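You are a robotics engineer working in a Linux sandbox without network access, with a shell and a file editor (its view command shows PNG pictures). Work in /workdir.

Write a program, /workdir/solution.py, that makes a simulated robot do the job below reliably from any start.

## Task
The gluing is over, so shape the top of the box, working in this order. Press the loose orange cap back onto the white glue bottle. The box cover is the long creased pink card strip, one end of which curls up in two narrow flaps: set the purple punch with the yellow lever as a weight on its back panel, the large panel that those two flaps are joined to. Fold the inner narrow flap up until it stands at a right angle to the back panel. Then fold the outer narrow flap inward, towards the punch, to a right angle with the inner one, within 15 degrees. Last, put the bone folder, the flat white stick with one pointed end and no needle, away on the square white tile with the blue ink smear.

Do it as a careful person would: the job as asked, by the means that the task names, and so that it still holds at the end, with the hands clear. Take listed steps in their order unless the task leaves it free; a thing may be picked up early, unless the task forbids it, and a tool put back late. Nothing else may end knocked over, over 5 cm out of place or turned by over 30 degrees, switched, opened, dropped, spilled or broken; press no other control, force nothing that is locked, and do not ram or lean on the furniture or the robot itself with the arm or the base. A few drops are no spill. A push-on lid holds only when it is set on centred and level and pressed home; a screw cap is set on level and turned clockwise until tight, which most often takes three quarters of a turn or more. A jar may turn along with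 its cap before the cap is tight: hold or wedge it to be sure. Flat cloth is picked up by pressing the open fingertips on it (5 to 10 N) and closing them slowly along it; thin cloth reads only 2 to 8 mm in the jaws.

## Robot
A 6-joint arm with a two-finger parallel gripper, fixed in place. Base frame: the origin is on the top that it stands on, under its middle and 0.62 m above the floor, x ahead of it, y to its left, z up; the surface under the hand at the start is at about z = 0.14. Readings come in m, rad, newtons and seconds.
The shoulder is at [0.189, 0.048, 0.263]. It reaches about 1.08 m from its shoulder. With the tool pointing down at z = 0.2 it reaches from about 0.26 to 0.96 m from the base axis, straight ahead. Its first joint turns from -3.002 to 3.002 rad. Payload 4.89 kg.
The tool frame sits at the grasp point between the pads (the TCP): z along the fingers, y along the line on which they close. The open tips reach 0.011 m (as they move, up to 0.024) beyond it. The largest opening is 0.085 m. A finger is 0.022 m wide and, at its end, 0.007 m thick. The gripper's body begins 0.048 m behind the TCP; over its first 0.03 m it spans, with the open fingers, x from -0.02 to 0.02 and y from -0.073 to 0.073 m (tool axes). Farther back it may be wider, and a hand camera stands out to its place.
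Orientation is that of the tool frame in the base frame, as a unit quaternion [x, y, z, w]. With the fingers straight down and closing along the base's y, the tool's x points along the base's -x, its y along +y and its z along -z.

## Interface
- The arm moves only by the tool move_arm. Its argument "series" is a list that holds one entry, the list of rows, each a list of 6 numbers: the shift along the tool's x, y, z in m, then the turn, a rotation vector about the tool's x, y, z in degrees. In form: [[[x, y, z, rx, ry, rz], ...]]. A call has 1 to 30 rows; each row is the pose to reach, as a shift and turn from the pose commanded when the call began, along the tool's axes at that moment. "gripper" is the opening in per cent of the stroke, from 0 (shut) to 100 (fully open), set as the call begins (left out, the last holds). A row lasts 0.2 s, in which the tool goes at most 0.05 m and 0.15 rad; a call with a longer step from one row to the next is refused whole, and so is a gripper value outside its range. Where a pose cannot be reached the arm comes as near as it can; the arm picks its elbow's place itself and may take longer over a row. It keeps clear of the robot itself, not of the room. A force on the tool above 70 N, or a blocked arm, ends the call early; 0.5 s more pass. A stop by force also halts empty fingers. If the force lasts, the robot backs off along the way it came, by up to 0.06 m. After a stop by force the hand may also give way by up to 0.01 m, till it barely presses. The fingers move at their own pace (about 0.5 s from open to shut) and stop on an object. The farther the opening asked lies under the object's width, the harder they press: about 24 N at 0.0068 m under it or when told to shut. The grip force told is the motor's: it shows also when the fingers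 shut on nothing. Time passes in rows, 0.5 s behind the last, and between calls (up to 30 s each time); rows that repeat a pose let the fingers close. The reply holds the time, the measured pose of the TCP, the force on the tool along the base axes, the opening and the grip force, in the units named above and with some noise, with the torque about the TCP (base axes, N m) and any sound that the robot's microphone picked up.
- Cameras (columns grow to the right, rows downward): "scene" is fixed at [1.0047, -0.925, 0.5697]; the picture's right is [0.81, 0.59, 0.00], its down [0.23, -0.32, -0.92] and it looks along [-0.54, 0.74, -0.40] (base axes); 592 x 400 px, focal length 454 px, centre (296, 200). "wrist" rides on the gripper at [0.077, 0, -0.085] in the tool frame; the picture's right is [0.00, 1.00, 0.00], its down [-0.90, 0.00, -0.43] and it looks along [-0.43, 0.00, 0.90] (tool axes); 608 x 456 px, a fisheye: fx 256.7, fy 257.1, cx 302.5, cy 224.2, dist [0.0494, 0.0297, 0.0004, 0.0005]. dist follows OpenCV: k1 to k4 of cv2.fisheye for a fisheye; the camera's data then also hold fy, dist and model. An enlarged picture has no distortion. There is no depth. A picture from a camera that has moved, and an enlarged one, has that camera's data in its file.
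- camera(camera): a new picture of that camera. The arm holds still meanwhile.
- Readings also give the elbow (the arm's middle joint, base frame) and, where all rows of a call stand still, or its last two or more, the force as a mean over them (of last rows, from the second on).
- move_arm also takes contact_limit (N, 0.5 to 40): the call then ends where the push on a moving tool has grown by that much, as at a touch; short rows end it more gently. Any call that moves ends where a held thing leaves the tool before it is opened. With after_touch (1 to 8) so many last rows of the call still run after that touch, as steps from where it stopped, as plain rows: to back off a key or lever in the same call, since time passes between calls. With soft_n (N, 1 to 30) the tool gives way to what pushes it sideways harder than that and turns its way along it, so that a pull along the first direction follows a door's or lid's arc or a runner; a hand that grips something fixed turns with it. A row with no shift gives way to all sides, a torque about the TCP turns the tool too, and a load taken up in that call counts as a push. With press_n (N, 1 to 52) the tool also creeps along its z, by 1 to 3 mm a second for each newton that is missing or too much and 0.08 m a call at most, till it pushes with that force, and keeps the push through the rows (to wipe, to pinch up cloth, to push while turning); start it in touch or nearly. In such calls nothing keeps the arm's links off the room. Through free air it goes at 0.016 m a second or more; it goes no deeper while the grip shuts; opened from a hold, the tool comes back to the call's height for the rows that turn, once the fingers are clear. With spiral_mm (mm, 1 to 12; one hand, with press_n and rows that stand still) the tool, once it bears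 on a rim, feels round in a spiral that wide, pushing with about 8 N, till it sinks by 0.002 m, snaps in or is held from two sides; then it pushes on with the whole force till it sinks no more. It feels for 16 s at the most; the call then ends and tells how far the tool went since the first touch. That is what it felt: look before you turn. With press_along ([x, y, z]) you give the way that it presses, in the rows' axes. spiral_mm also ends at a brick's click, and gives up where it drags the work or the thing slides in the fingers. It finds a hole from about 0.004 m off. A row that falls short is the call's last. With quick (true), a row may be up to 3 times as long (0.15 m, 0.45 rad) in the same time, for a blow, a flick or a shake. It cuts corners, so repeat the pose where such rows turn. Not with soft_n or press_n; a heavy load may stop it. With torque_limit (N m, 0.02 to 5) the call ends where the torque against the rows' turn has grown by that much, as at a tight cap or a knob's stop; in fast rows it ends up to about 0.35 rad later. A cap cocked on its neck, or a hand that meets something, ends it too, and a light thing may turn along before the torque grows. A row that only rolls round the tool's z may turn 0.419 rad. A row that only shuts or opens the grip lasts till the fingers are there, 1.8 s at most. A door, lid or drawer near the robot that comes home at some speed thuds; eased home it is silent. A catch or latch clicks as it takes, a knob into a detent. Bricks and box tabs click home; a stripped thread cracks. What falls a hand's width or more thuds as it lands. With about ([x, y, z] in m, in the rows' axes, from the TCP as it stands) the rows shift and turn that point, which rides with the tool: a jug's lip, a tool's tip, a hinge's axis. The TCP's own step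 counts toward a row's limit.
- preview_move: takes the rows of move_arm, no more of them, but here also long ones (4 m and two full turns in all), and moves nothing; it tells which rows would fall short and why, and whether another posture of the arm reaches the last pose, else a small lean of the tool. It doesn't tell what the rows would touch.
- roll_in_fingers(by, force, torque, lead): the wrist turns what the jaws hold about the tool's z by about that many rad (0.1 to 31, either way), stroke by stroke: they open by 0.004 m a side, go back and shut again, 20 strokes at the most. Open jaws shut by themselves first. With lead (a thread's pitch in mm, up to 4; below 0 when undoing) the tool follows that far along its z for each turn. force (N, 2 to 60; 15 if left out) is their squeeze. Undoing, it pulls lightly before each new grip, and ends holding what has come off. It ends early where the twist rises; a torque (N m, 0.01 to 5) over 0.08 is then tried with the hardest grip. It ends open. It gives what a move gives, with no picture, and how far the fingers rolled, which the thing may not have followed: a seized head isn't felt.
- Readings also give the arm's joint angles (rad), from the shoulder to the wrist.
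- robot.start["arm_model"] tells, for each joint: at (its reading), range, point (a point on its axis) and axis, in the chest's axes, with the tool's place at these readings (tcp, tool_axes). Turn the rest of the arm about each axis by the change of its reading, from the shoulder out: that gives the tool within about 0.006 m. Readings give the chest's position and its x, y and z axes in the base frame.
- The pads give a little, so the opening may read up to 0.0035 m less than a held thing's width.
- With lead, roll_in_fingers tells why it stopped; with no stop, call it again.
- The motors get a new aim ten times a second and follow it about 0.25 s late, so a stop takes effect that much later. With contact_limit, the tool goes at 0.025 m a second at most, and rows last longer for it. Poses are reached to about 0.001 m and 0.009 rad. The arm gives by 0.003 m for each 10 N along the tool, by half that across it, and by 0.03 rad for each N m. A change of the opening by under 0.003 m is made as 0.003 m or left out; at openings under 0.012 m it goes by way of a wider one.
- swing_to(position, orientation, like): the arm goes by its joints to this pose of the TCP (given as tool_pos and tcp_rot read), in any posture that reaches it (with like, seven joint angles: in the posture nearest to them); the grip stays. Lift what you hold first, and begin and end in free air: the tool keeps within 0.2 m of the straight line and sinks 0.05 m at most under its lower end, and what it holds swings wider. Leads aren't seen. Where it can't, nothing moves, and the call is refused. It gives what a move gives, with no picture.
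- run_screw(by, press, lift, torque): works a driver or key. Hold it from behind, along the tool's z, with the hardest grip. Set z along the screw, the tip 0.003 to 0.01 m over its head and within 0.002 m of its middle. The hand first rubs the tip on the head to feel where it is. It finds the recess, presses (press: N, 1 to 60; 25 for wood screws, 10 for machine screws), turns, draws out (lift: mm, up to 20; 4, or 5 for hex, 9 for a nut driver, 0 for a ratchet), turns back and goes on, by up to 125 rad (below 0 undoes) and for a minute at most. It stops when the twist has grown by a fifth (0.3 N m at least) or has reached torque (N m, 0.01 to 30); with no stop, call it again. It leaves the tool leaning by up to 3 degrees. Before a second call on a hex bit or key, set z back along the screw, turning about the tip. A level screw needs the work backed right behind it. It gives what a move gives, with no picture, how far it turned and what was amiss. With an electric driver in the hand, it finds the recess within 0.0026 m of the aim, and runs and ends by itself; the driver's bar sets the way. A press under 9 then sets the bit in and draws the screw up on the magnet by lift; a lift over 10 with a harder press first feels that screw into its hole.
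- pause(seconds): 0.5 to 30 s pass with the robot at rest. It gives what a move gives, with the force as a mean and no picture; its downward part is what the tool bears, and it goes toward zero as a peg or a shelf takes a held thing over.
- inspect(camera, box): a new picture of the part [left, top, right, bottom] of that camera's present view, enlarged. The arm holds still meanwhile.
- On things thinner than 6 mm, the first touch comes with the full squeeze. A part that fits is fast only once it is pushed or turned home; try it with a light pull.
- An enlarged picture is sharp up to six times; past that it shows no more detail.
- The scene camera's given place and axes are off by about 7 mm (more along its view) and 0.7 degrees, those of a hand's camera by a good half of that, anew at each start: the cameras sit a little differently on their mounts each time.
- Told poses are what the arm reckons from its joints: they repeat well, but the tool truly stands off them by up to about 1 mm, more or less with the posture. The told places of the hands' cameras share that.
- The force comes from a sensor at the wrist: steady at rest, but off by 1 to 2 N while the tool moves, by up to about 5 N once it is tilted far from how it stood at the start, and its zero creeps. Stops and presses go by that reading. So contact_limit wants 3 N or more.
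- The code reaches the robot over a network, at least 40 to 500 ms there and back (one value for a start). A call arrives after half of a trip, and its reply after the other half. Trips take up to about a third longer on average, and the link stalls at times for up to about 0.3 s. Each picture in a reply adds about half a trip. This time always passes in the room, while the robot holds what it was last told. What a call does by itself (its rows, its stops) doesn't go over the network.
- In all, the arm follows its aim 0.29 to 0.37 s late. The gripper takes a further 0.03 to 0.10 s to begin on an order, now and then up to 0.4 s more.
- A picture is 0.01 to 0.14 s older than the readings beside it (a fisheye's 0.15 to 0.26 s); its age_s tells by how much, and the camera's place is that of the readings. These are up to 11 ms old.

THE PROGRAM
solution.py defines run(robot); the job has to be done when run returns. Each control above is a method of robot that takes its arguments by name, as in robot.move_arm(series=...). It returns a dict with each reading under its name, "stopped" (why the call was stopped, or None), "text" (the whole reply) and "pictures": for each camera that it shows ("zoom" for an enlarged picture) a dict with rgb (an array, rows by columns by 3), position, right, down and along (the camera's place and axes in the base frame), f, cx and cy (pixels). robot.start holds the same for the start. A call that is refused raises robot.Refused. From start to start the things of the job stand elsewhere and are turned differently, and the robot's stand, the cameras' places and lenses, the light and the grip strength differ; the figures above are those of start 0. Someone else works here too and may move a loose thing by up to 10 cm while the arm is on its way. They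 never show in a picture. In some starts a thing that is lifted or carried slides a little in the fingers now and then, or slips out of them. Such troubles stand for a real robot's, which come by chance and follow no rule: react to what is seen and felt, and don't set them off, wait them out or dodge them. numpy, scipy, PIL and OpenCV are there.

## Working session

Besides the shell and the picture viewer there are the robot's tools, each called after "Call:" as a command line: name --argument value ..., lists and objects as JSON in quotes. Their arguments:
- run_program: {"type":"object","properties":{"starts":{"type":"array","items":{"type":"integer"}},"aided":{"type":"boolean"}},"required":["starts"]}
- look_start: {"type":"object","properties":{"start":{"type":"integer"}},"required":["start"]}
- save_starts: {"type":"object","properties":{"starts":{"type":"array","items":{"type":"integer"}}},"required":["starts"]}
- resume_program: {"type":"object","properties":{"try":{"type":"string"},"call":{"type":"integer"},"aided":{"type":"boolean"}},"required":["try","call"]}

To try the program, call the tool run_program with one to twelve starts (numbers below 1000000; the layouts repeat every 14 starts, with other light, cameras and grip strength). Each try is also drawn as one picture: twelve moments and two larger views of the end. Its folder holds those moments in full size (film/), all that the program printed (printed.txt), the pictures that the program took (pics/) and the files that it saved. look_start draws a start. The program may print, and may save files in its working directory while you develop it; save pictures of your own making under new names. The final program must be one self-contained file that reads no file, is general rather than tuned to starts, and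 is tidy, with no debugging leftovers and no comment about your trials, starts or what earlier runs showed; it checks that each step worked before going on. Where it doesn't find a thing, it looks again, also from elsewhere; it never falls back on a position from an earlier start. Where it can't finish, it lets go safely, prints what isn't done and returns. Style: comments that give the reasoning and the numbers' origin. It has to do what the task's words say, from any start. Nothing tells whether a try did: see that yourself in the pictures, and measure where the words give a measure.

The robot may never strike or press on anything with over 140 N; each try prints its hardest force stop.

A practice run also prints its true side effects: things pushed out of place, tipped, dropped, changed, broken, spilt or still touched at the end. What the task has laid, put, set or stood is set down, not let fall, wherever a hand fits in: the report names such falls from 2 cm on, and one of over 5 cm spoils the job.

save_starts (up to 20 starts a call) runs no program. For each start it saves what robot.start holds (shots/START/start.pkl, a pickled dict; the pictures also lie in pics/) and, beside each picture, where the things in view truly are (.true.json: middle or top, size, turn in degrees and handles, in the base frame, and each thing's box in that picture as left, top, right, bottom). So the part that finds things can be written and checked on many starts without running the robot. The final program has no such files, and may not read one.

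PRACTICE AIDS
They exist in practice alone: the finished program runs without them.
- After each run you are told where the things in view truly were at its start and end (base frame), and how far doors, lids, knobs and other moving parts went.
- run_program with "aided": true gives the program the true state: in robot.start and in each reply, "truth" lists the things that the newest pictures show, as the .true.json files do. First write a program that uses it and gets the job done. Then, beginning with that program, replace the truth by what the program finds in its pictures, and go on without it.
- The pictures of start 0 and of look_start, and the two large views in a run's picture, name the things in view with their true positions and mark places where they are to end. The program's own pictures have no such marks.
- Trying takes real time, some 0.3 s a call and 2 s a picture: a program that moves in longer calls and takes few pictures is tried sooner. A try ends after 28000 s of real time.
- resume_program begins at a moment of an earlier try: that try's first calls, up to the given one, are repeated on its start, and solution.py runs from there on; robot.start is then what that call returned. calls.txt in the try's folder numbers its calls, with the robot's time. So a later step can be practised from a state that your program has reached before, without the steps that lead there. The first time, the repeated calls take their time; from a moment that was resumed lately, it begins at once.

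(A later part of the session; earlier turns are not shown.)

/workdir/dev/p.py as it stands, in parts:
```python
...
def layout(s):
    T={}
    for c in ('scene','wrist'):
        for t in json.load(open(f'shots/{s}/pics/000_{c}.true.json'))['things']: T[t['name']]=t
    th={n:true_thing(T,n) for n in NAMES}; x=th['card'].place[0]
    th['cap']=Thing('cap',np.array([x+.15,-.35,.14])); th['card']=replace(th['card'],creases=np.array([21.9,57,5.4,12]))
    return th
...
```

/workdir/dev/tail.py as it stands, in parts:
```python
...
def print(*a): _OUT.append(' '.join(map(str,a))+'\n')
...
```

```bash
cd /workdir && cat src/5_job.py
```

```text
# ------------------------------------------------------------------------------------------------
# The job
# ------------------------------------------------------------------------------------------------
class Job(Bench):
    def __init__(self, robot):
        super().__init__(robot)
        self.flaps = None           # the two flaps' angles, while they are known from close by
        self.overbend = [0.0, 0.0]  # how far each has to be bent past square to stay square

    # --- the cap

    def cap_is_on(self):
        return self.things['bottle'].shape == 'capped bottle'

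    def cap_grip(self):
        """From above, by the upper 17 mm; leaning only where reach demands it."""
        cap, bottle = self.things['cap'], self.things['bottle']
        grips = [(2e-5 * abs(yaw) + 4e-4 * abs(pitch),
                  Grip(0.0125 * Z - bool(pitch) * FINGER_HALF * turn(Z, yaw - cap.yaw) @ X,
                       yaw - cap.yaw, pitch, 0.04))
                 for yaw in range(-180, 180, 15) for pitch in (0, -15, -25)]
        above_nozzle = replace(cap, place=bottle.place + (BOTTLE_HEIGHT + 0.015) * Z)
        return choose(grips, lambda grip: self.room_to_take('cap', grip)
                      if grip.on(above_nozzle).reachable else -np.inf)

    def fit_held_cap(self):
        hand = self.arm.hand
        ways = freedom([0.002 * hand.axes[:, 0], 0.004 * hand.axes[:, 2]], [4 * hand.axes[:, 1]])
        sighting = fit(self.held.thing.riding(hand), [self.photograph()], ways)
        self.debug = sighting

    def press_cap(self):
        grip = self.cap_grip()
        if grip is None:
            raise Setback('there is no room to take the cap')
        self.pick('cap', grip, CAP_WIDTH)

        def seated():
            axes = turn(Z, self.held.thing.riding(self.arm.hand).yaw)
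            return pose_for(self.held.thing, Thing('cap', self.things['bottle'].place + CAP_SEAT * Z, axes))

        clear = BOTTLE_HEIGHT - CAP_SEAT + 0.012
        self.fit_held_cap()
        self.carry(seated().raised(clear))
        for _ in range(3):
            moved = self.glance('bottle')
            self.arm.move(seated().raised(clear))
            if 'bottle' not in moved:
                break
        self.fit_held_cap()
        pose = seated()
        touched = self.arm.feel(pose.raised(0.008), pose.shifted(-0.008 * Z), force=4)
        self.check_load()
        if not touched or self.arm.pose.place[2] > pose.place[2] + 0.01:
            raise Setback('the cap did not go over the nozzle')
        snapped = self.arm.heard('snap', 'click')
        for force in (12, 22, 32, 40):
            if snapped or self.arm.pose.place[2] < pose.place[2] - 0.007:
                break
            self.arm.follow(between([self.arm.pose, self.arm.pose.shifted(-0.00033 * force * Z - 0.003 * Z)], 0.001),
                            contact_limit=force)
            snapped = self.arm.heard('snap', 'click')
        self.release(self.things['bottle'].place[2] + CAP_SEAT)
        if not snapped:
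            raise Setback('the cap did not snap')
        del self.things['cap']
        self.things['bottle'] = replace(self.things['bottle'], shape='capped bottle')
        self.glance('bottle')

    # --- the punch

    def punch_is_on(self):
        """It must bear on the back panel; while the flaps are down, also leave them room."""
        card = self.things['card']
        x, y, _ = card.local(self.things['punch'].place)
        return (-0.003 if card.creases[0] < 50 else -0.015) < x < 0.025 and abs(y) < 0.02

    def room_on_panel(self, held, goal):
        pose = pose_for(held, goal)
        if not pose.reachable:
            return -np.inf
        card = cloud([self.things['card']])
        raised = card[card[:, 2] > self.table + 0.009]
        return min(room(column(pose), whole_hand(FULL_OPENING) + held.parts,
                        cloud(self.others('punch', 'card'))),
                   room(column(pose), whole_hand(FULL_OPENING), raised))

    def punch_goal(self, held):
        """On the back panel, 20 mm from the hinge to leave the flaps free, the lever away from them."""
        card = self.things['card']
        goals = [(0.8 * abs(y) + 0.5 * abs(x - 0.006) + 3e-5 * abs(yaw) + 0.001 * (yaw % 90 != 0),
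                  Thing('punch', card.world([x, y, CARD_THICKNESS]), turn(Z, card.yaw + yaw)))
                 for x in (0.002, 0.006, 0.012) for y in (-0.008, 0, 0.008) for yaw in range(-90, 91, 30)]
        return choose(goals, lambda goal: self.room_on_panel(held, goal))

    def punch_grip(self):
        """Across its sides, clear of the lever.  A leaning hand passes a bottle close by."""
        punch = self.things['punch']

        def room_for(grip):
            gap = self.room_to_take('punch', grip)
            if gap < SCANT:
                return gap
            held = punch.seen_from(grip.on(punch))
            goal = self.punch_goal(held)
            return min(gap, self.room_on_panel(held, goal)) if goal else -np.inf

        grips = []
        for yaw, pitch, x in itertools.product((0, 180), (0, -15, 15, -30, 30), (0, -0.007, 0.007)):
            edge = x + np.sign(pitch) * np.cos(np.radians(yaw)) * FINGER_HALF
            grips.append((2e-4 * abs(pitch) + 0.3 * abs(x) + 0.001 * (yaw == 180),
                          Grip(np.array([edge, 0, 0.010 - 2e-4 * abs(pitch)]), yaw, pitch, FULL_OPENING)))
        return choose(grips, room_for)

    def set_punch(self):
        if self.flaps is None:
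            self.measure_flaps()
        grip = self.punch_grip()
        if grip is None:
            raise Setback('there is no room to take the punch')
        self.pick('punch', grip, PUNCH_WIDTH)
        for _ in range(3):
            goal = self.punch_goal(self.held.thing)
            if goal is None:
                raise Setback('there is no room to set the punch down')
            self.carry(pose_for(self.held.thing, goal).raised(CARRYING[0]))
            if not self.glance('card', refine=False):
                break
        self.set_down(goal)
        self.flaps = None
        self.glance('punch')

    # --- the flaps

    def flap_views(self):
        """A pose on either side from which the camera sees the flaps aslant."""
        card, points = self.things['card'], cloud(self.others())
        target = card.world(HINGE + 0.025 * Z)
        ray = turn(Y, 12 - CAMERA_SLANT) @ Z    # 12 degrees off the camera's axis: clear of the tips
        for side in (1, -1):
            views = [(1e-4 * abs(yaw - 60) + 2e-4 * (pitch + 30) + 0.05 * distance,
                      Pose(target, card.yaw + side * yaw, pitch).putting(CAMERA + distance * ray, target))
                     for yaw in range(20, 121, 10) for pitch in (-30, -15, 0) for distance in (0.18, 0.24)]
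            view = choose(views, lambda view: room(column(view), whole_hand(0), points) - 0.01
                          if view.reachable else -np.inf)
            if view:
                yield view

    def measure_flaps(self):
        pictures = []
        for view in list(self.flap_views()):
            self.travel(view, 0)
            pictures.append(self.photograph())
        if not pictures:
            raise Setback('there is no room to look at the flaps')
        card, ways = self.things['card'], freedom([0.005 * X, 0.005 * Y], [3 * Z], (15, 15, 1, 1))
        seeds = [replace(card, creases=card.creases + (0, more, 0, 0)) for more in (0, -20, 20)]
        best = max((fit(seed, pictures, ways, self.others('card')) for seed in seeds),
                   key=lambda sighting: sighting.score)
        if best.score < 0.55:
            raise Setback('the flaps are not to be seen where they were')
        self.things['card'], self.flaps = best.thing, best.thing.creases[:2]

    def inner_is_up(self):
        if self.flaps is None:
            self.measure_flaps()
        return abs(self.flaps[0] - 90) < 5

    def outer_is_folded(self):
        return abs(self.flaps[1] - 90) < 7

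    def stroke(self, spots, pitch, edge, expected):
        """Draw the shut fingertips' edge towards the punch (1), their middle (0) or their other
        edge (-1) through these spots, which are given from the middle of the hinge in the card's
        axes.  Then measure the flaps, which should stand at the expected angles."""
        card, points = self.things['card'], cloud(self.others('card', 'folder', 'punch'))
        ways = []
        for facing, aside in itertools.product((1, -1), (0, -0.01, 0.01, -0.02, 0.02)):
            hand = Pose(card.place, card.yaw + 90 * (1 - facing), facing * pitch)
            tip = np.array([-facing * edge * FINGER_HALF, 0, tip_reach(0)])
            ways.append((0.002 * (1 - facing) + 0.3 * abs(aside),
                         [hand.putting(tip, card.world(HINGE + spot + aside * Y)) for spot in spots]))
        way = choose(ways, lambda way: room(way + column(way[0]), whole_hand(0), points)
                     if all(pose.reachable for pose in way) else -np.inf)
        if way is None:
            raise Setback('there is no room to fold the flap')
        self.flaps = None
        self.travel(self.aloft(way[0]), 0)
        if self.glance('card', refine=False):
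            raise Moved
        self.arm.move(way[0].raised(0.025))
        self.things['card'] = replace(card, creases=np.r_[expected, card.creases[2:]])
        # A crease gives at under 1 N, so whatever is felt is something else.
        if self.arm.follow(between([self.arm.pose, *way], 0.003), contact_limit=10):
            raise Setback('the fingers met something hard at the flaps')
        self.arm.move(self.arm.pose.raised(0.04), step=0.02)
        self.measure_flaps()

    def learn_overbend(self, flap):
        """The stroke itself may miss by 5 degrees; what is missing beyond that has sprung back."""
        short = 90 - self.flaps[flap]
        self.overbend[flap] = float(np.clip(self.overbend[flap] + short - np.clip(short, -5, 5), 0, 20))

    def fold_inner(self):
        inner, outer = self.flaps

        def arc(radius, first, last):
            count = int(abs(last - first) / 4) + 2
            return [radius * flap_direction(angle) for angle in np.linspace(first, last, count)]

        if inner > 90:
            # Too far: push it back by the outer flap's free edge, 3 mm under the tips' corner.
            spots = [INNER_FLAP * flap_direction(angle) + OUTER_FLAP * flap_direction(angle + outer)
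                     - 0.003 * Z for angle in np.linspace(inner, 91, 6)]
            self.stroke([spots[0] + 0.005 * X, *spots, spots[-1] + 0.005 * X], 0, -1, (90, outer))
            return
        # The outer crease is the weaker one, so the push must stay at or under it: first at the
        # crease itself, which keeps the tips above a folder lying there, then 4 mm below it.
        spots = []
        if inner < 45:
            spots = arc(INNER_FLAP, max(inner + 2, 24), 54)
            spots = [spots[0] - 0.012 * X, *spots, spots[-1] - 0.012 * X]
        sweep = arc(0.030, max(inner - 20, 35), 91 + self.overbend[0])
        self.stroke([*spots, *sweep, sweep[-1] - 0.015 * X], -12, 1, (90, outer))
        self.learn_overbend(0)

    def fold_outer(self):
        inner, outer = self.flaps
        if outer > 90:
            raise Setback('the outer flap is folded too far')
        # The flat of the tips follows the free edge round, so that it pushes square to the flap.
        spots = [INNER_FLAP * flap_direction(inner) + OUTER_FLAP * flap_direction(inner + angle)
                 for angle in np.linspace(outer - 8, 91 + self.overbend[1], 12)]
        self.stroke(spots, 0, 0, (inner, 90))
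        self.learn_overbend(1)

    # --- the folder

    def folder_is_away(self):
        spot = self.things['tile'].local(self.things['folder'].place)
        return np.abs(spot[:2]).max() < 0.03

    def folder_grip(self, folder):
        """Across its width, near its middle; the hand may lean along it to gain reach."""
        grips = [(2e-4 * abs(pitch) + 0.2 * abs(x + 0.005) + 0.3 * abs(y) + 0.1 * (0.036 - opening)
                  + 1e-5 * abs(Pose(folder.place, folder.yaw + yaw).twist),
                  Grip(np.array([x, y, 0.0015]), yaw, pitch, opening))
                 for yaw in (0, 180) for pitch in (0, -12, 12, -24, 24, -33, 33)
                 for x in (-0.005, 0.01, -0.02, 0.022, -0.032)
                 for y, opening in ((0, 0.036), (0, 0.03), (0.003, 0.034), (-0.003, 0.034))]
        return choose(grips, lambda grip: self.room_to_take('folder', grip, folder))

    def touch_table(self, pose):
        """Bring the tips down to the pose's place until they touch, then lift them 1.5 mm."""
        if not self.arm.feel(pose.raised(0.002), pose.shifted(-0.007 * Z), force=4):
            raise Setback('the fingers found no table')
        if self.arm.pose.place[2] > pose.place[2] + 0.004:
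            raise Setback('the fingers met something beside the folder')
        self.arm.move(replace(pose, place=np.r_[pose.place[:2], self.arm.pose.place[2] + 0.0015]))

    def rake(self):
        """Where to put both tips behind the folder, leaning out, and how far to draw it in."""
        folder, points = self.things['folder'], cloud(self.others('folder'))
        side = np.sign(folder.axes[:, 1] @ (folder.place - SHOULDER))
        inward = -side * folder.axes[:, 1]

        def room_for(option):
            grip, length = option
            start = grip.on(folder)
            way = between([start, start.shifted((length + 0.011) * inward)], 0.015)
            return min(self.room_to_take('folder', grip), room(way, whole_hand(grip.opening), points))

        lengths = np.arange(0.02, 0.14, 0.01)
        enough = next((length for length in lengths if self.folder_grip(folder.shifted(length * inward))),
                      lengths[-1]) + 0.01
        options = [(0.1 * (enough - length) + 1e-4 * abs(pitch) + 0.1 * abs(x + 0.007),
                    (Grip(np.array([x, side * (FOLDER_WIDTH / 2 + 0.011), 0.0015]), side * 90, pitch, 0.04), length))
                   for length in lengths[lengths < enough + 0.001] for pitch in (-22, -30, -37)
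                   for x in (-0.007, -0.019, 0.005)]
        return choose(options, room_for), inward

    def draw_folder_nearer(self):
        option, inward = self.rake()
        if option is None:
            raise Setback('the folder is out of reach')
        grip, length = option
        self.touch_table(self.approach('folder', grip))
        self.arm.follow(between([self.arm.pose, self.arm.pose.shifted((length + 0.009) * inward)], 0.005),
                        contact_limit=10)
        self.arm.move(self.arm.pose.shifted(-0.008 * inward), step=0.005)
        self.things['folder'] = self.things['folder'].shifted(length * inward)
        self.rise()
        self.glance('folder')

    def draw_out(self):
        """Lift the folder; where the card overhangs it, slide it out first."""
        start, points = self.arm.pose.raised(0.002), cloud(self.others())
        parts = whole_hand(self.arm.opening) + self.held.thing.parts
        options = [(0.1 * length, [start, start.shifted(length * turn(Z, way) @ X)])
                   for length in (0, 0.02, 0.04, 0.06, 0.08) for way in range(0, 360 if length else 1, 30)]

        def room_for(way):
            if way[1].slack < 0 or room(between(way, 0.005), parts, points) < 0.001:
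                return -np.inf
            return room(between([way[1].raised(0.006), way[1].raised(0.045)], 0.005), parts, points)

        way = choose(options, room_for) or [start]
        self.arm.move(*way, way[-1].raised(CARRYING[0]), step=0.008)

    def clutter(self):
        """Points near the tile that may be solid: no picture shows bare table through them."""
        plan, tile, points = Plan(0.006), self.things['tile'], []
        for height in (0.015, 0.035, 0.06):
            spots = plan.points(self.table + height)
            off = np.abs(tile.local(spots)[..., :2]).max(axis=-1)
            solid = plan.share(self.overview, 'bare', self.table + height) < 0.05
            points.append(spots[solid & (off > TILE_SIDE / 2) & (off < 0.2)])
        return np.vstack(points)

    def tile_goal(self):
        """The middle of the tile.  The folder is longer than the tile, so it is turned the way in
        which its ends and the hand come near the least of what stands around."""
        tile, held, clutter = self.things['tile'], self.held.thing, self.clutter()
        parts, options = whole_hand(self.arm.opening + 0.016) + held.parts, []
        for yaw in range(0, 360, 15):
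            goal = Thing('folder', tile.place + TILE_HEIGHT * Z, turn(Z, tile.yaw + yaw))
            pose = pose_for(held, goal)
            near = sum(np.sum(part.heights(pose.local(clutter)).max(axis=1) < 0.02) for part in parts)
            options.append((1e-4 * near + 2e-5 * abs(yaw % 90 - 45)
                            + 1e-5 * abs(pose.bearing + pose.twist - self.arm.pose.bearing - self.arm.pose.twist), goal))
        return choose(options, lambda goal: room(column(pose_for(held, goal)), parts, cloud(self.others('tile')))
                      if pose_for(held, goal).reachable else -np.inf)

    def put_folder_away(self):
        grip = self.folder_grip(self.things['folder'])
        if grip is None:
            self.draw_folder_nearer()
            return
        self.flaps = None       # they are checked once more at the end
        self.touch_table(self.approach('folder', grip))
        self.close_on('folder', FOLDER_WIDTH)
        self.draw_out()
        for _ in range(3):
            goal = self.tile_goal()
            if goal is None:
                raise Setback('there is no room at the tile')
            self.carry(pose_for(self.held.thing, goal).raised(CARRYING[0] - TILE_HEIGHT))
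            if not self.glance('tile', refine=False):
                break
        self.set_down(goal)
        self.glance('tile')


def run(robot):
    job = Job(robot)
    steps = [('press the cap onto the glue bottle', job.cap_is_on, job.press_cap),
             ('set the punch on the back panel', job.punch_is_on, job.set_punch),
             ('fold the inner flap up', job.inner_is_up, job.fold_inner),
             ('fold the outer flap inward', job.outer_is_folded, job.fold_outer),
             ('put the bone folder on the tile', job.folder_is_away, job.put_folder_away)]
    attempts, due, lost = [0] * len(steps), 0, True
    while attempts[due] < 5:
        try:
            if lost:
                job.let_go()
                job.survey()
                lost = False
            for due, (_, is_done, do) in enumerate(steps):
                if not is_done():
                    break
            else:
                job.rise()
                print('All steps are done.')
                return
            attempts[due] += 1
            do()
        except Moved:
            print('Moved')
        except (Setback, robot.Refused) as trouble:
            print(f'{steps[due][0]}: {trouble}')
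            attempts[due] += lost
            lost = True
    job.let_go()
    print('Not done: ' + '; '.join(text for text, _, _ in steps[due:]))
```

```bash
cd /workdir && cat dev/tail.py dev/p.py dev/ed.py dev/common.py dev/h.py dev/build.sh dev/v.py; ls runs
```

```text
# ---- development only
import pickle, time, traceback
_OUT=[]; _print=print
def print(*a): _OUT.append(' '.join(map(str,a))+'\n')
_N={'cap':('glue bottle cap',0,0.015),'bottle':('glue bottle',0,0.066),'punch':('corner punch',90,0.0152),'card':('box cover back panel',-90,0.001),'folder':('bone folder',0,0.0035),'tile':('ink mixing tile',0,0.0037)}
_J=[]; _LOG=[]; _T={}; _seen={}
def _note(r,call):
    for t in r.get('truth',[]):
        o=_T.get(t['name']); held=_J and _J[0].held and _N[_J[0].held.name][0]
        if o and t['name'] in [v[0] for v in _N.values()] and t['name']!=held:
            d=np.array(t.get('centre',t.get('top')))-o.get('centre',o.get('top'))
            if np.abs(d).max()>0.012: print('   TRUTH',call,r.get('time_s'),t['name'],'now',t.get('centre',t.get('top')),'by',np.round(d,3),'tilt',t.get('tilt'))
        _T[t['name']]=t
    if r.get('stopped') and 'changed by as much' not in r['stopped']: print('   STOP',call,r['stopped'][:150])
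    for l in r.get('text','').splitlines():
        if l.startswith('heard'): print('   ',call,l,r.get('time_s'))
class _Spy:
    def __init__(s,r): s.r=r; s.start=r.start; s.Refused=r.Refused; s.n=0; s.last=r.start
    def __getattr__(s,k):
        def f(**kw):
            r=getattr(s.r,k)(**kw); s.n+=1; _note(r,s.n)
            if 'tool_pos' in r:
                s.last=r; h=_J and _J[0].held; t=h and [t for t in r.get('truth',[]) if t['name']==_N[h.name][0]]
                if t:
                    t=t[0]; d=np.r_[Rotation.from_quat(r['tcp_rot']).inv().apply(np.array(t['centre'])-r['tool_pos'])*1e3,t.get('tilt',0)]
                    if _seen.get('h') is not h: _seen.update(h=h,d=d,l=d)
                    if np.abs(d-_seen['l']).max()>2.2: print('   SLIDE',s.n,r['time_s'],h.name,np.round(d-_seen['d'],1),r['tool_pos']); _seen['l']=d
            if k=='camera': _LOG.append(dict(n=s.n,pic=r['pictures'].get('wrist'),truth=dict(_T),tool={q:s.last[q] for q in('tool_pos','tcp_rot','gripper_width')}))
            return r
        return f
def _err(n,th):
    k,dy,dz=_N[n]; t=_T.get(k)
    if t is None: return '%s@%s y%.0f'%(n,np.round(th.place,3).tolist(),th.yaw)+(str(np.round(th.creases[:2],1)) if n=='card' else '')
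    c=np.array(t.get('centre',t.get('top'))); d=(th.world([0,0,dz])-c)*1e3
    sym={'cap':1e-9,'bottle':1e-9,'tile':90}.get(n,360)
    o='%s(%.1f %.1f %.1f y%.0f'%(n,*d,(th.yaw-t['yaw']-dy+sym/2)%sym-sym/2)
    if t.get('tilt') or th.tilt>1: o+=' tilt %.0f/%s'%(th.tilt,t.get('tilt'))
    if n=='card': o+=' %.1f/%s %.1f/%s'%(th.creases[0],_T.get('box top flap',{}).get('now'),th.creases[1],_T.get('flowered closing flap',{}).get('now'))
    return o+')'
def _wrap(cls,name,show):
    f=getattr(cls,name)
    def g(self,*a,**k):
        t0=time.process_time(); res=None
        try:
            res=f(self,*a,**k); return res
        finally:
            try: print('%3d %s'%(self.robot.n,name),show(self,a,res),'[%.0fs]'%(time.process_time()-t0) if time.process_time()-t0>3 else '')
            except Exception as e: print(name,'?',repr(e))
    setattr(cls,name,g)
_P=lambda p:'%s y%.0f p%.0f'%(np.round(p.place,4).tolist(),p.yaw,p.pitch)
_wrap(Bench,'survey',lambda s,a,r:' '.join(_err(n,t) for n,t in s.things.items())+' table %.4f'%s.table)
_wrap(Bench,'glance',lambda s,a,r:'moved %s '%(r,)+' '.join(_err(n,s.things[n]) for n in a))
_wrap(Job,'fit_held_cap',lambda s,a,r:_err('cap',s.held.thing.riding(s.arm.hand))+' fit '+_err('cap',s.debug.thing)+' %.2f'%s.debug.score)
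_wrap(Bench,'close_on',lambda s,a,r:'%s %s w%.4f '%(a[0],_P(s.arm.pose),s.arm.readings['gripper_width']))
_wrap(Bench,'carry',lambda s,a,r:_P(s.arm.pose))
_wrap(Job,'measure_flaps',lambda s,a,r:_err('card',s.things['card']))
_wrap(Job,'stroke',lambda s,a,r:_P(s.arm.pose))
_wrap(Arm,'feel',lambda s,a,r:'%s above far by %.1f'%(r,(s.pose.place[2]-a[1].place[2])*1e3))
_wrap(Job,'__init__',lambda s,a,r:_J.append(s))
_run=run
def run(robot):
    try: _run(_Spy(robot))
    except Exception: traceback.print_exc(); print(traceback.format_exc())
    open('out.txt','w').write(''.join(_OUT)); _print(_OUT[-1])
    pickle.dump(_LOG,open('log.pkl','wb'))
exec(open('dev/h.py').read())
def layout(s):
    T={}
    for c in ('scene','wrist'):
        for t in json.load(open(f'shots/{s}/pics/000_{c}.true.json'))['things']: T[t['name']]=t
    th={n:true_thing(T,n) for n in NAMES}; x=th['card'].place[0]
    th['cap']=Thing('cap',np.array([x+.15,-.35,.14])); th['card']=replace(th['card'],creases=np.array([21.9,57,5.4,12]))
    return th
class Fake:
    start=pickle.load(open('shots/0/start.pkl','rb'))
def G(g): return 'None' if g is None else '(%s y%d p%d o%d)'%(np.round(g.spot*1e3).astype(int),g.yaw,g.pitch,g.opening*1e3)
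def plan(th):
    j=Job(Fake); j.things=dict(th); t0=time.time(); o=[]
    g=j.cap_grip(); o.append('cap '+G(g)+(' %.0f'%(j.room_to_take('cap',g)*1e3) if g else '')); del j.things['cap']; j.things['bottle']=replace(th['bottle'],shape='capped bottle')
    g=j.punch_grip(); o.append('punch '+G(g))
    if g:
        held=th['punch'].seen_from(g.on(th['punch'])); goal=j.punch_goal(held); o.append('%.0f -> %s y%.0f %.0f'%(j.room_to_take('punch',g)*1e3,np.round(th['card'].local(goal.place)[:2]*1e3),goal.yaw,j.room_on_panel(held,goal)*1e3)); j.things['punch']=goal
    o.append('views '+str([(round(v.yaw),v.pitch) for v in j.flap_views()]))
    j.things['card']=replace(th['card'],creases=np.array([90,90,5.4,12]))
    g=j.folder_grip(th['folder']); o.append('folder '+G(g)+(' %.0f'%(j.room_to_take('folder',g)*1e3) if g else ''))
    if g is None:
        r,inw=j.rake(); o.append('rake '+(G(r[0])+' %.3f then '%r[1]+G(j.folder_grip(th['folder'].shifted(r[1]*inw))) if r else 'None'))
    return ' '.join(o)+' %.0fs'%(time.time()-t0)
if __name__=='__main__':
    for s in range(14): print(s,plan(layout(s)))
def edit(f,*pairs):
    f='/workdir/'+f; s=open(f).read()
    for a,b in zip(pairs[::2],pairs[1::2]):
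        assert s.count(a)==1,(s.count(a),a)
        s=s.replace(a,b)
    open(f,'w').write(s)
def cut(f,a,b,new):
    f='/workdir/'+f; s=open(f).read(); i=s.index(a); j=s.index(b,i) if b else len(s)
    open(f,'w').write(s[:i]+new+s[j:])
import pickle, time, glob, sys, json
src=''.join(open(f).read() for f in sorted(glob.glob('/workdir/src/*.py')))
exec(compile(src,'all.py','exec'))
open('/workdir/all.py','w').write(src)
@dataclass
class _H:
    place: np.ndarray; axes: np.ndarray
    def world(s,p): return p@s.axes.T+s.place
def mkpic(l,m):
    t=l['tool']; return Picture(l['pic'],_H(np.array(t['tool_pos']),Rotation.from_quat(t['tcp_rot']).as_matrix()),round(t['gripper_width'],3),m)
NAMES={'cap':('glue bottle cap',0,0.015),'bottle':('glue bottle',0,0.066),'punch':('corner punch',90,0.0152),'card':('box cover back panel',-90,0.001),'folder':('bone folder',0,0.0035),'tile':('ink mixing tile',0,0.0037)}
def true_thing(T,n):
    k,dy,dz=NAMES[n]; t=T.get(k)
    if t is None: return None
    th=Thing(n,np.array(t.get('centre',t.get('top')))-[0,0,dz],turn(Z,t['yaw']+dy))
    if n=='card': th=replace(th,creases=np.array([T.get(k,{}).get('now',d) for k,d in(('box top flap',np.nan),('flowered closing flap',np.nan),('box bottom flap',5.4),('box front flap',12))]))
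    return th
def err(th,tr):
    if tr is None: return 'no truth'
    sym={'cap':1e-9,'bottle':1e-9,'tile':90}.get(th.shape,360)
    s='%5.1f %5.1f %5.1f y%5.1f'%(*(th.place-tr.place)*1e3,(th.yaw-tr.yaw+sym/2)%sym-sym/2)
    return s+(' cr '+str(np.round(th.creases-tr.creases,1)) if th.shape=='card' else '')
def draw(p,things,k=2,crop=None):
    im=cv2.resize(p.rgb[:,:,::-1],None,fx=k,fy=k,interpolation=cv2.INTER_CUBIC).copy(); allu=[]
    for th in things:
        parts=th.parts; sh,_=visible_outline(p,parts,[q for o in things if o is not th for q in o.parts])
        for w,q in [(w,parts[i]) for i,w in sh.items()]:
            cs=cv2.findContours(cv2.resize((p.distance(q.colour)<0).astype('uint8'),None,fx=k,fy=k,interpolation=0),1,1)[0]; cv2.drawContours(im,cs,-1,(255,120,0),1)
        for w,q in [(w,parts[i]) for i,w in sh.items()]:
            if th is things[0]: allu.append((p.project(q.corners)+.5)*k)
            for u in p.project(w@q.corners): cv2.circle(im,tuple(int(v) for v in (u+.5)*k),1,(0,255,0),-1)
    if crop:
        u=np.vstack(allu); c=(u.min(0)+u.max(0))/2; im=cv2.getRectSubPix(im,(crop,crop),tuple(map(float,c)))
    return im
exec(open('dev/common.py').read())
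import os, collections
def load(run):
    log=pickle.load(open(f'runs/{run}/log.pkl','rb'))
    if 'tag' in log[0]:
        T={}
        for l in log: T.update(l['truth'])
        log=[dict(l,n=i,truth=T) for i,l in enumerate(log) if l['tag']=='survey' or l['tag'].startswith('near')]
    f=f'runs/{run}/mount.npy'
    if not os.path.exists(f): np.save(f,calibrate([mkpic(l,np.zeros(6)) for l in log[:6]],0.14))
    return log,np.load(f)
def truths(T):
    th={n:true_thing(T,n) for n in NAMES}; th={n:t for n,t in th.items() if t is not None}
    if 'cap' in th and th['cap'].place[2]>0.24 and 'bottle' in th and apart(th['cap'],th['bottle'])<0.004 and th['cap'].place[2]<0.25:
        del th['cap']; th['bottle']=replace(th['bottle'],shape='capped bottle')
    if 'card' in th and np.isnan(th['card'].creases).any(): del th['card']
    return th
cd /workdir; cat src/*.py > solution.py; [ "$1" = final ] || cat dev/tail.py >> solution.py; python3 -c "import ast;ast.parse(open('solution.py').read())"; python3 -m pyflakes solution.py 2>/dev/null; wc -l solution.py
exec(open('dev/common.py').read())
# usage: v.py run name k crop calls...
log=pickle.load(open(f'runs/{sys.argv[1]}/log.pkl','rb'))
m=calibrate([mkpic(l,np.zeros(6)) for l in log[:6]],0.14)
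ims=[]
for n in map(int,sys.argv[5:]):
    l=min(log,key=lambda l:abs(l['n']-n)); p=mkpic(l,m); T=l['truth']
    ths=[true_thing(T,k) for k in sys.argv[2].split(',')] if sys.argv[2]!='-' else []
    ths=[t for t in ths if t is not None]
    im=draw(p,ths,k=int(sys.argv[3]),crop=int(sys.argv[4]) if ths else 0); cv2.putText(im,str(l['n']),(5,20),0,0.7,(0,255,255),2); ims.append(im)
c=3 if len(ims)!=4 else 2
while len(ims)%c: ims.append(ims[0]*0)
cv2.imwrite('dev/a.png',np.vstack([np.hstack(ims[i:i+c]) for i in range(0,len(ims),c)]))
002_start0
003_start0
004_start0
005_start0
006_start0
006_start1
006_start10
006_start11
006_start2
006_start3
006_start4
006_start5
006_start6
006_start7
006_start8
006_start9
007_start0
008_start0
009_start1
009_start10
009_start2
009_start3
009_start4
009_start9
```

```bash
cd /workdir && time python3 dev/p.py; cat dev/lay.py; cat runs/009_start1/out.txt; ls runs/009_start1 runs/009_start1/film
```

```text
0 cap ([ 0  0 12] y0 p0 o40) 15 punch ([ 0  0 10] y0 p0 o85) 14 -> [6. 0.] y-90 15 views [(60, -30), (-60, -30)] folder None rake ([-19  21   2] y90 p-22 o40) 0.020 then None 12s
1 cap ([ 0  0 12] y0 p0 o40) 15 punch ([ 0  0 10] y0 p0 o85) 15 -> [6. 0.] y0 15 views [(60, -30), (-60, -30)] folder ([-5  0  2] y180 p-33 o36) 15 1s
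2 cap ([ 0  0 12] y0 p0 o40) 15 punch ([-7  0 10] y0 p0 o85) 15 -> [6. 0.] y0 15 views [(60, -30), (-60, -30)] folder ([-20   0   2] y180 p0 o36) 15 1s
3 cap ([ 0  0 12] y30 p0 o40) 15 punch ([ 0  0 10] y180 p0 o85) 15 -> [6. 0.] y0 15 views [(60, -30), (-60, -30)] folder ([-5  0  2] y0 p-12 o36) 15 1s
4 cap ([ 0  0 12] y0 p0 o40) 15 punch ([ 0  0 10] y0 p0 o85) 15 -> [6. 0.] y0 15 views [(60, -30), (-60, -30)] folder ([-5  0  2] y0 p24 o30) 15 1s
5 cap ([ 0  0 12] y0 p0 o40) 15 punch ([ 0  0 10] y0 p0 o85) 15 -> [6. 0.] y0 15 views [(60, -30), (-60, -30)] folder ([-5  0  2] y0 p0 o36) 15 1s
6 cap ([ 0  0 12] y0 p0 o40) 15 punch ([-18   0   7] y0 p-15 o85) 14 -> [6. 0.] y-30 15 views [(60, -30), (-60, -30)] folder ([-20   0   2] y0 p0 o36) 15 1s
7 cap ([ 0  0 12] y0 p0 o40) 15 punch ([ 0  0 10] y0 p0 o85) 15 -> [6. 0.] y0 15 views [(60, -30), (-60, -30)] folder ([-5  0  2] y180 p-12 o30) 15 1s
8 cap ([ 0  0 12] y0 p0 o40) 15 punch ([ 0  0 10] y0 p0 o85) 15 -> [6. 0.] y30 15 views [(60, -30), (-60, -30)] folder ([-5  0  2] y0 p-24 o36) 15 1s
9 cap ([ 0  0 12] y0 p0 o40) 15 punch ([18  0  4] y0 p30 o85) 12 -> [6. 0.] y-90 13 views [(60, -30), (-60, -30)] folder ([-5  0  2] y0 p0 o36) 15 1s
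10 cap ([ 0  0 12] y0 p0 o40) 15 punch ([ 0  0 10] y0 p0 o85) 11 -> [6. 0.] y0 15 views [(60, -30), (-60, -30)] folder None rake ([ -7 -21   2] y-90 p-22 o40) 0.030 then None 2s
11 cap ([ 0  0 12] y0 p0 o40) 15 punch ([ 0  0 10] y0 p0 o85) 15 -> [6. 0.] y0 15 views [(60, -30), (-60, -30)] folder ([-20  -3   2] y0 p0 o34) 10 2s
12 cap ([ 0  0 12] y0 p0 o40) 15 punch ([ 0  0 10] y0 p0 o85) 15 -> [6. 0.] y0 15 views [(60, -30), (-60, -30)] folder ([-5 -3  2] y0 p0 o34) 15 1s
13 cap ([ 0  0 12] y-15 p0 o40) 15 punch ([ 0  0 10] y0 p0 o85) 15 -> [6. 0.] y0 14 views [(60, -30), (-60, -30)] folder ([-5  0  2] y0 p0 o36) 15 1s
exec(open('dev/common.py').read())
import collections
W=420
tiles=[]
for s in range(14):
    T={}
    al=[]
    for c in ('scene','wrist'):
        for t in json.load(open(f'shots/{s}/pics/000_{c}.true.json'))['things']: T[t['name']]=t; al.append(t)
    if s<12:
        log=pickle.load(open(f'runs/006_start{s}/log.pkl','rb'))
        for l in log:
            for k,t in l['truth'].items(): T[k]=t; al.append(t)
    im=np.full((W,int(W*0.85),3),40,np.uint8)
    f=lambda p:(np.array([(np.asarray(p)[...,0]-0.33),(0.06-np.asarray(p)[...,1])]).T*W/0.8).astype(np.int32)
    for t in al:
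        if 'size' in t and 'centre' in t and t['name'] not in [v[0] for v in NAMES.values()]:
            c=np.array(t['centre']); sx,sy=t['size'][:2]; R=turn(Z,t['yaw'])
            cv2.polylines(im,[f(np.array([c+R@[a*sx/2,b*sy/2,0] for a,b in((1,1),(1,-1),(-1,-1),(-1,1))]))],True,(120,120,120),1)
            cv2.putText(im,'%d'%round((t['foot_top_z'][1]-0.14)*1e3),tuple(f(c[None])[0]),0,0.3,(200,200,200))
    for n in NAMES:
        th=true_thing(T,n)
        if th is None: continue
        for c,co in th.parts():
            col={'pink':(150,150,255),'orange':(0,140,255),'purple':(200,100,160),'yellow':(0,255,255),'inked':(255,200,150)}.get(c,(255,255,255))
            cv2.polylines(im,[cv2.convexHull(f(co))],True,col,1)
    cv2.putText(im,str(s),(5,20),0,0.7,(0,255,255),2)
    tiles.append(im)
    print(s,' | '.join('%s %s %.0f'%(n,np.round(th.place[:2],3),th.yaw) for n in NAMES for th in [true_thing(T,n)] if th is not None and n not in('card',)))
tiles+=[tiles[0]*0]
cv2.imwrite('dev/a.png',np.vstack([np.hstack(tiles[i:i+5]) for i in (0,5,10)]))
  0 __init__ None 
 14 survey bottle(0.1 -0.4 0.0 y-0) punch(0.2 -0.4 0.2 y2) card(-0.3 -0.2 0.0 y-0 24.6/21.9 52.2/57.0) tile(-0.4 0.6 -0.3 y0) folder(-1.7 0.6 0.5 y1) cap(-0.2 -1.3 0.0 y0) table 0.1400 [13s]
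 16 glance ('cap',) moved 0.0024 cap(-0.7 -1.5 0.0 y0) 
 18 glance ('cap',) moved 0.0019 cap(-0.9 -0.6 0.0 y0) 
 20 feel False above far by -0.2 
 22 close_on cap [0.8495, -0.3513, 0.1748] y-0 p-0 w0.0163  
 24 look_at_load cap(-0.9 -0.0 -0.1 y-0)[ 0.7  0.  34.8] 
 25 glance () moved 0.0028  
 26 carry [0.831, -0.2207, 0.3188] y-0 p-0 
 27 look_at_load cap(-0.4 0.4 -0.0 y0)[ 0.7  0.  34.8] 
 28 glance ('bottle',) moved 0.0022 bottle(0.0 -0.1 0.0 y-0) 
 30 feel True above far by 8.6 
    32 heard: snap 71.6
 35 glance ('bottle',) moved 0.0021 bottle(0.3 0.2 0.0 y-0) 
 41 measure_flaps card(-0.3 0.1 0.0 y0 21.4/21.9 57.0/57.0) 
 44 glance ('punch',) moved 0.0022 punch(-0.1 -0.4 0.2 y1) 
 46 glance ('punch',) moved 0.0006 punch(-0.4 -0.9 0.2 y0) 
 48 feel False above far by 0.3 
 50 close_on punch [0.6802, -0.3164, 0.165] y-118 p0 w0.0653  
 52 look_at_load punch(0.3 -1.0 0.6 y0)[ 0.6 -0.  24.4] 
 53 glance () moved 0.0  
 54 carry [0.7053, -0.4704, 0.2015] y-180 p0 
 55 look_at_load punch(3.4 -0.4 3.7 y0 tilt 4/0)[ 6.  -0.  21.1] 
 56 glance ('card',) moved 0.0063 card(-6.3 -1.5 0.0 y0 21.4/21.9 57.0/57.0) 
 58 feel True above far by 13.3 
 61 glance ('punch',) moved 0.0051 punch(-0.4 -1.1 0.2 y-0) 
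 68 measure_flaps card(-0.1 -0.6 0.0 y0 21.5/21.9 56.7/57.0) 
 71 glance ('card',) moved 0.0012 card(0.3 -0.7 0.0 y0 21.5/21.9 56.7/57.0) 
 75 stroke [0.6236, -0.4713, 0.2312] y0 p-12 
 81 measure_flaps card(0.2 -0.5 0.0 y-0 86.7/88.3 57.2/57.0) 
 84 glance ('punch',) moved 0.002 punch(-2.6 -0.1 0.2 y0) 
 86 glance ('punch',) moved 0.0007 punch(-2.5 0.3 0.2 y-0) 
 88 feel False above far by -0.3 
 90 close_on punch [0.702, -0.4718, 0.1656] y-0 p0 w0.0653  
 92 look_at_load punch(-3.1 -0.0 0.0 y-0)[ 7.5  0.  24.6] 
 93 glance () moved 0.0  
   TRUTH 94 196.5 box cover back panel now [0.679, -0.47, 0.141] by [-0.019  0.    -0.003] tilt None
    94 heard: thud 196.5
 94 carry [0.7208, -0.4702, 0.2008] y-0 p-0 
 95 look_at_load punch(1.2 -0.2 1.9 y-0 tilt 8/0)[ 5.7 -0.  23. ] 
 96 glance ('card',) moved None card(22.2 -0.5 0.0 y1 86.7/89.0 57.2/57.5) 
set the punch on the back panel: the card is not to be seen where it was
 98 carry [0.7011, -0.4721, 0.1912] y-0 p-0 [5s]
 99 feel True above far by 10.0 
115 survey bottle(0.2 -0.2 0.0 y-0) card(-0.1 -0.4 0.0 y-0 86.6/88.9 58.2/57.5) tile(-0.4 0.3 -0.3 y0) folder(-0.6 -0.1 0.5 y0) punch(-1.1 -0.3 -0.8 y-0) table 0.1400 [8s]
117 glance ('card',) moved 0.0069 card(-0.5 -0.1 0.0 y0 86.6/88.9 58.2/57.5) 
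117 stroke [0.648, -0.4777, 0.3305] y0 p-0 
Moved
122 measure_flaps card(0.2 -0.5 0.0 y-0 88.1/88.9 56.6/57.5) 
125 glance ('punch',) moved 0.0026 punch(3.2 0.1 -0.8 y0) 
127 glance ('punch',) moved 0.0028 punch(6.0 0.3 -0.8 y0) 
129 feel False above far by -0.0 
131 close_on punch [0.7033, -0.48, 0.1656] y1 p0 w0.0653  
133 look_at_load punch(5.2 -0.2 -0.3 y0 tilt 1/1)[ 1.4 -0.  24.8] 
134 glance () moved 0.0003  
135 carry [0.691, -0.4771, 0.2008] y1 p-1 
136 look_at_load punch(2.5 -0.1 1.4 y0 tilt 0/1)[ 3.9 -0.  23.5] 
137 glance ('card',) moved 0.0003 card(-0.1 0.5 0.0 y-1 88.1/89.0 56.6/57.5) 
139 feel True above far by 9.5 
142 glance ('punch',) moved 0.0079 punch(-0.7 -0.4 0.2 y-0) 
148 measure_flaps card(-0.7 -1.1 0.0 y0 87.9/88.9 57.6/57.5) 
151 glance ('card',) moved 0.0008 card(-0.9 -1.4 0.0 y1 87.9/88.9 57.6/57.5) 
154 stroke [0.6556, -0.4869, 0.2414] y2 p0 
160 measure_flaps card(-0.5 -1.3 0.0 y0 87.8/89.8 86.5/85.8) 
163 glance ('folder',) moved 0.0005 folder(-0.2 -0.4 0.5 y0) 
165 glance ('folder',) moved 0.0005 folder(0.2 -0.2 0.5 y0) 
167 feel True above far by 5.9 
170 close_on folder [0.8957, -0.5873, 0.1668] y-31 p-33 w0.0197  
172 look_at_load folder(0.6 -0.5 0.2 y1)[15.9  0.  21.7] 
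173 glance () moved 0.0  
174 carry [0.5969, -0.0511, 0.2056] y-146 p-33 
175 glance ('tile',) moved 0.001 tile(-0.2 -0.7 -0.3 y0) 
176 feel True above far by 7.7 
180 glance ('tile',) moved 0.0038 tile(-0.3 -0.1 -0.3 y0) 
All steps are done.
runs/009_start1:
calls.txt
film
film.png
log.pkl
mount.npy
out.txt
pics
printed.txt
solution.py

runs/009_start1/film:
00_0s.png
01_21s.png
02_61s.png
03_78s.png
04_93s.png
05_114s.png
06_147s.png
07_180s.png
08_218s.png
09_269s.png
10_333s.png
11_376s.png
real	0m27.666s
user	0m29.466s
sys	0m0.184s
```

View /workdir/start0/pics/000_scene.png

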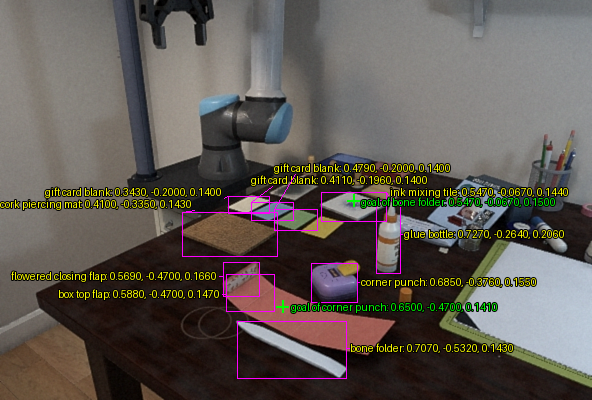

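```bash
cd /workdir && cat > dev/l2.py <<'E'
exec(open('dev/p.py').read().split("if __name__")[0])
tiles=[]
for s in map(int,sys.argv[1:]):
    th=layout(s); W=560
    im=np.full((W,W,3),40,np.uint8)
    f=lambda p:(np.array([(np.asarray(p)[...,0]-0.5),(-0.2-np.asarray(p)[...,1])]).T*W/0.56).astype(np.int32)
    for n,t in th.items():
        for q in t.parts:
            col={'pink':(150,150,255),'orange':(0,140,255),'purple':(200,100,160),'yellow':(0,255,255),'inked':(255,200,150)}.get(q.colour,(255,255,255))
            cv2.polylines(im,[cv2.convexHull(f(q.corners))],True,col,1)
    print(s,{n:(np.round(t.place,3).tolist(),round(t.yaw)) for n,t in th.items()})
    print('card top z',[round(q.corners[:,2].max()-0.14,4) for q in th['card'].parts])
    cv2.putText(im,str(s),(5,20),0,0.7,(0,255,255),2); tiles.append(im)
cv2.imwrite('dev/a.png',np.hstack(tiles))
E
python3 dev/l2.py 0 10 11
```

```text
0 {'cap': ([0.8, -0.35, 0.14], 0), 'bottle': ([0.727, -0.264, 0.14], 100), 'punch': ([0.685, -0.376, 0.14], 56), 'card': ([0.65, -0.47, 0.14], 0), 'folder': ([0.707, -0.532, 0.139], -177), 'tile': ([0.547, -0.067, 0.14], -98)}
card top z [np.float64(0.001), np.float64(0.0042), np.float64(0.0317), np.float64(0.0138), np.float64(0.0379)]
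10 {'cap': ([0.8, -0.35, 0.14], 0), 'bottle': ([0.765, -0.254, 0.14], -4), 'punch': ([0.663, -0.249, 0.14], -90), 'card': ([0.65, -0.47, 0.14], 0), 'folder': ([0.842, -0.576, 0.139], 53), 'tile': ([0.482, -0.094, 0.14], -179)}
card top z [np.float64(0.001), np.float64(0.0042), np.float64(0.0317), np.float64(0.0138), np.float64(0.0379)]
11 {'cap': ([0.85, -0.35, 0.14], 0), 'bottle': ([0.681, -0.221, 0.14], -20), 'punch': ([0.737, -0.388, 0.14], 102), 'card': ([0.7, -0.47, 0.14], 0), 'folder': ([0.76, -0.542, 0.139], 12), 'tile': ([0.561, -0.087, 0.14], 164)}
card top z [np.float64(0.001), np.float64(0.0042), np.float64(0.0317), np.float64(0.0138), np.float64(0.0379)]
```

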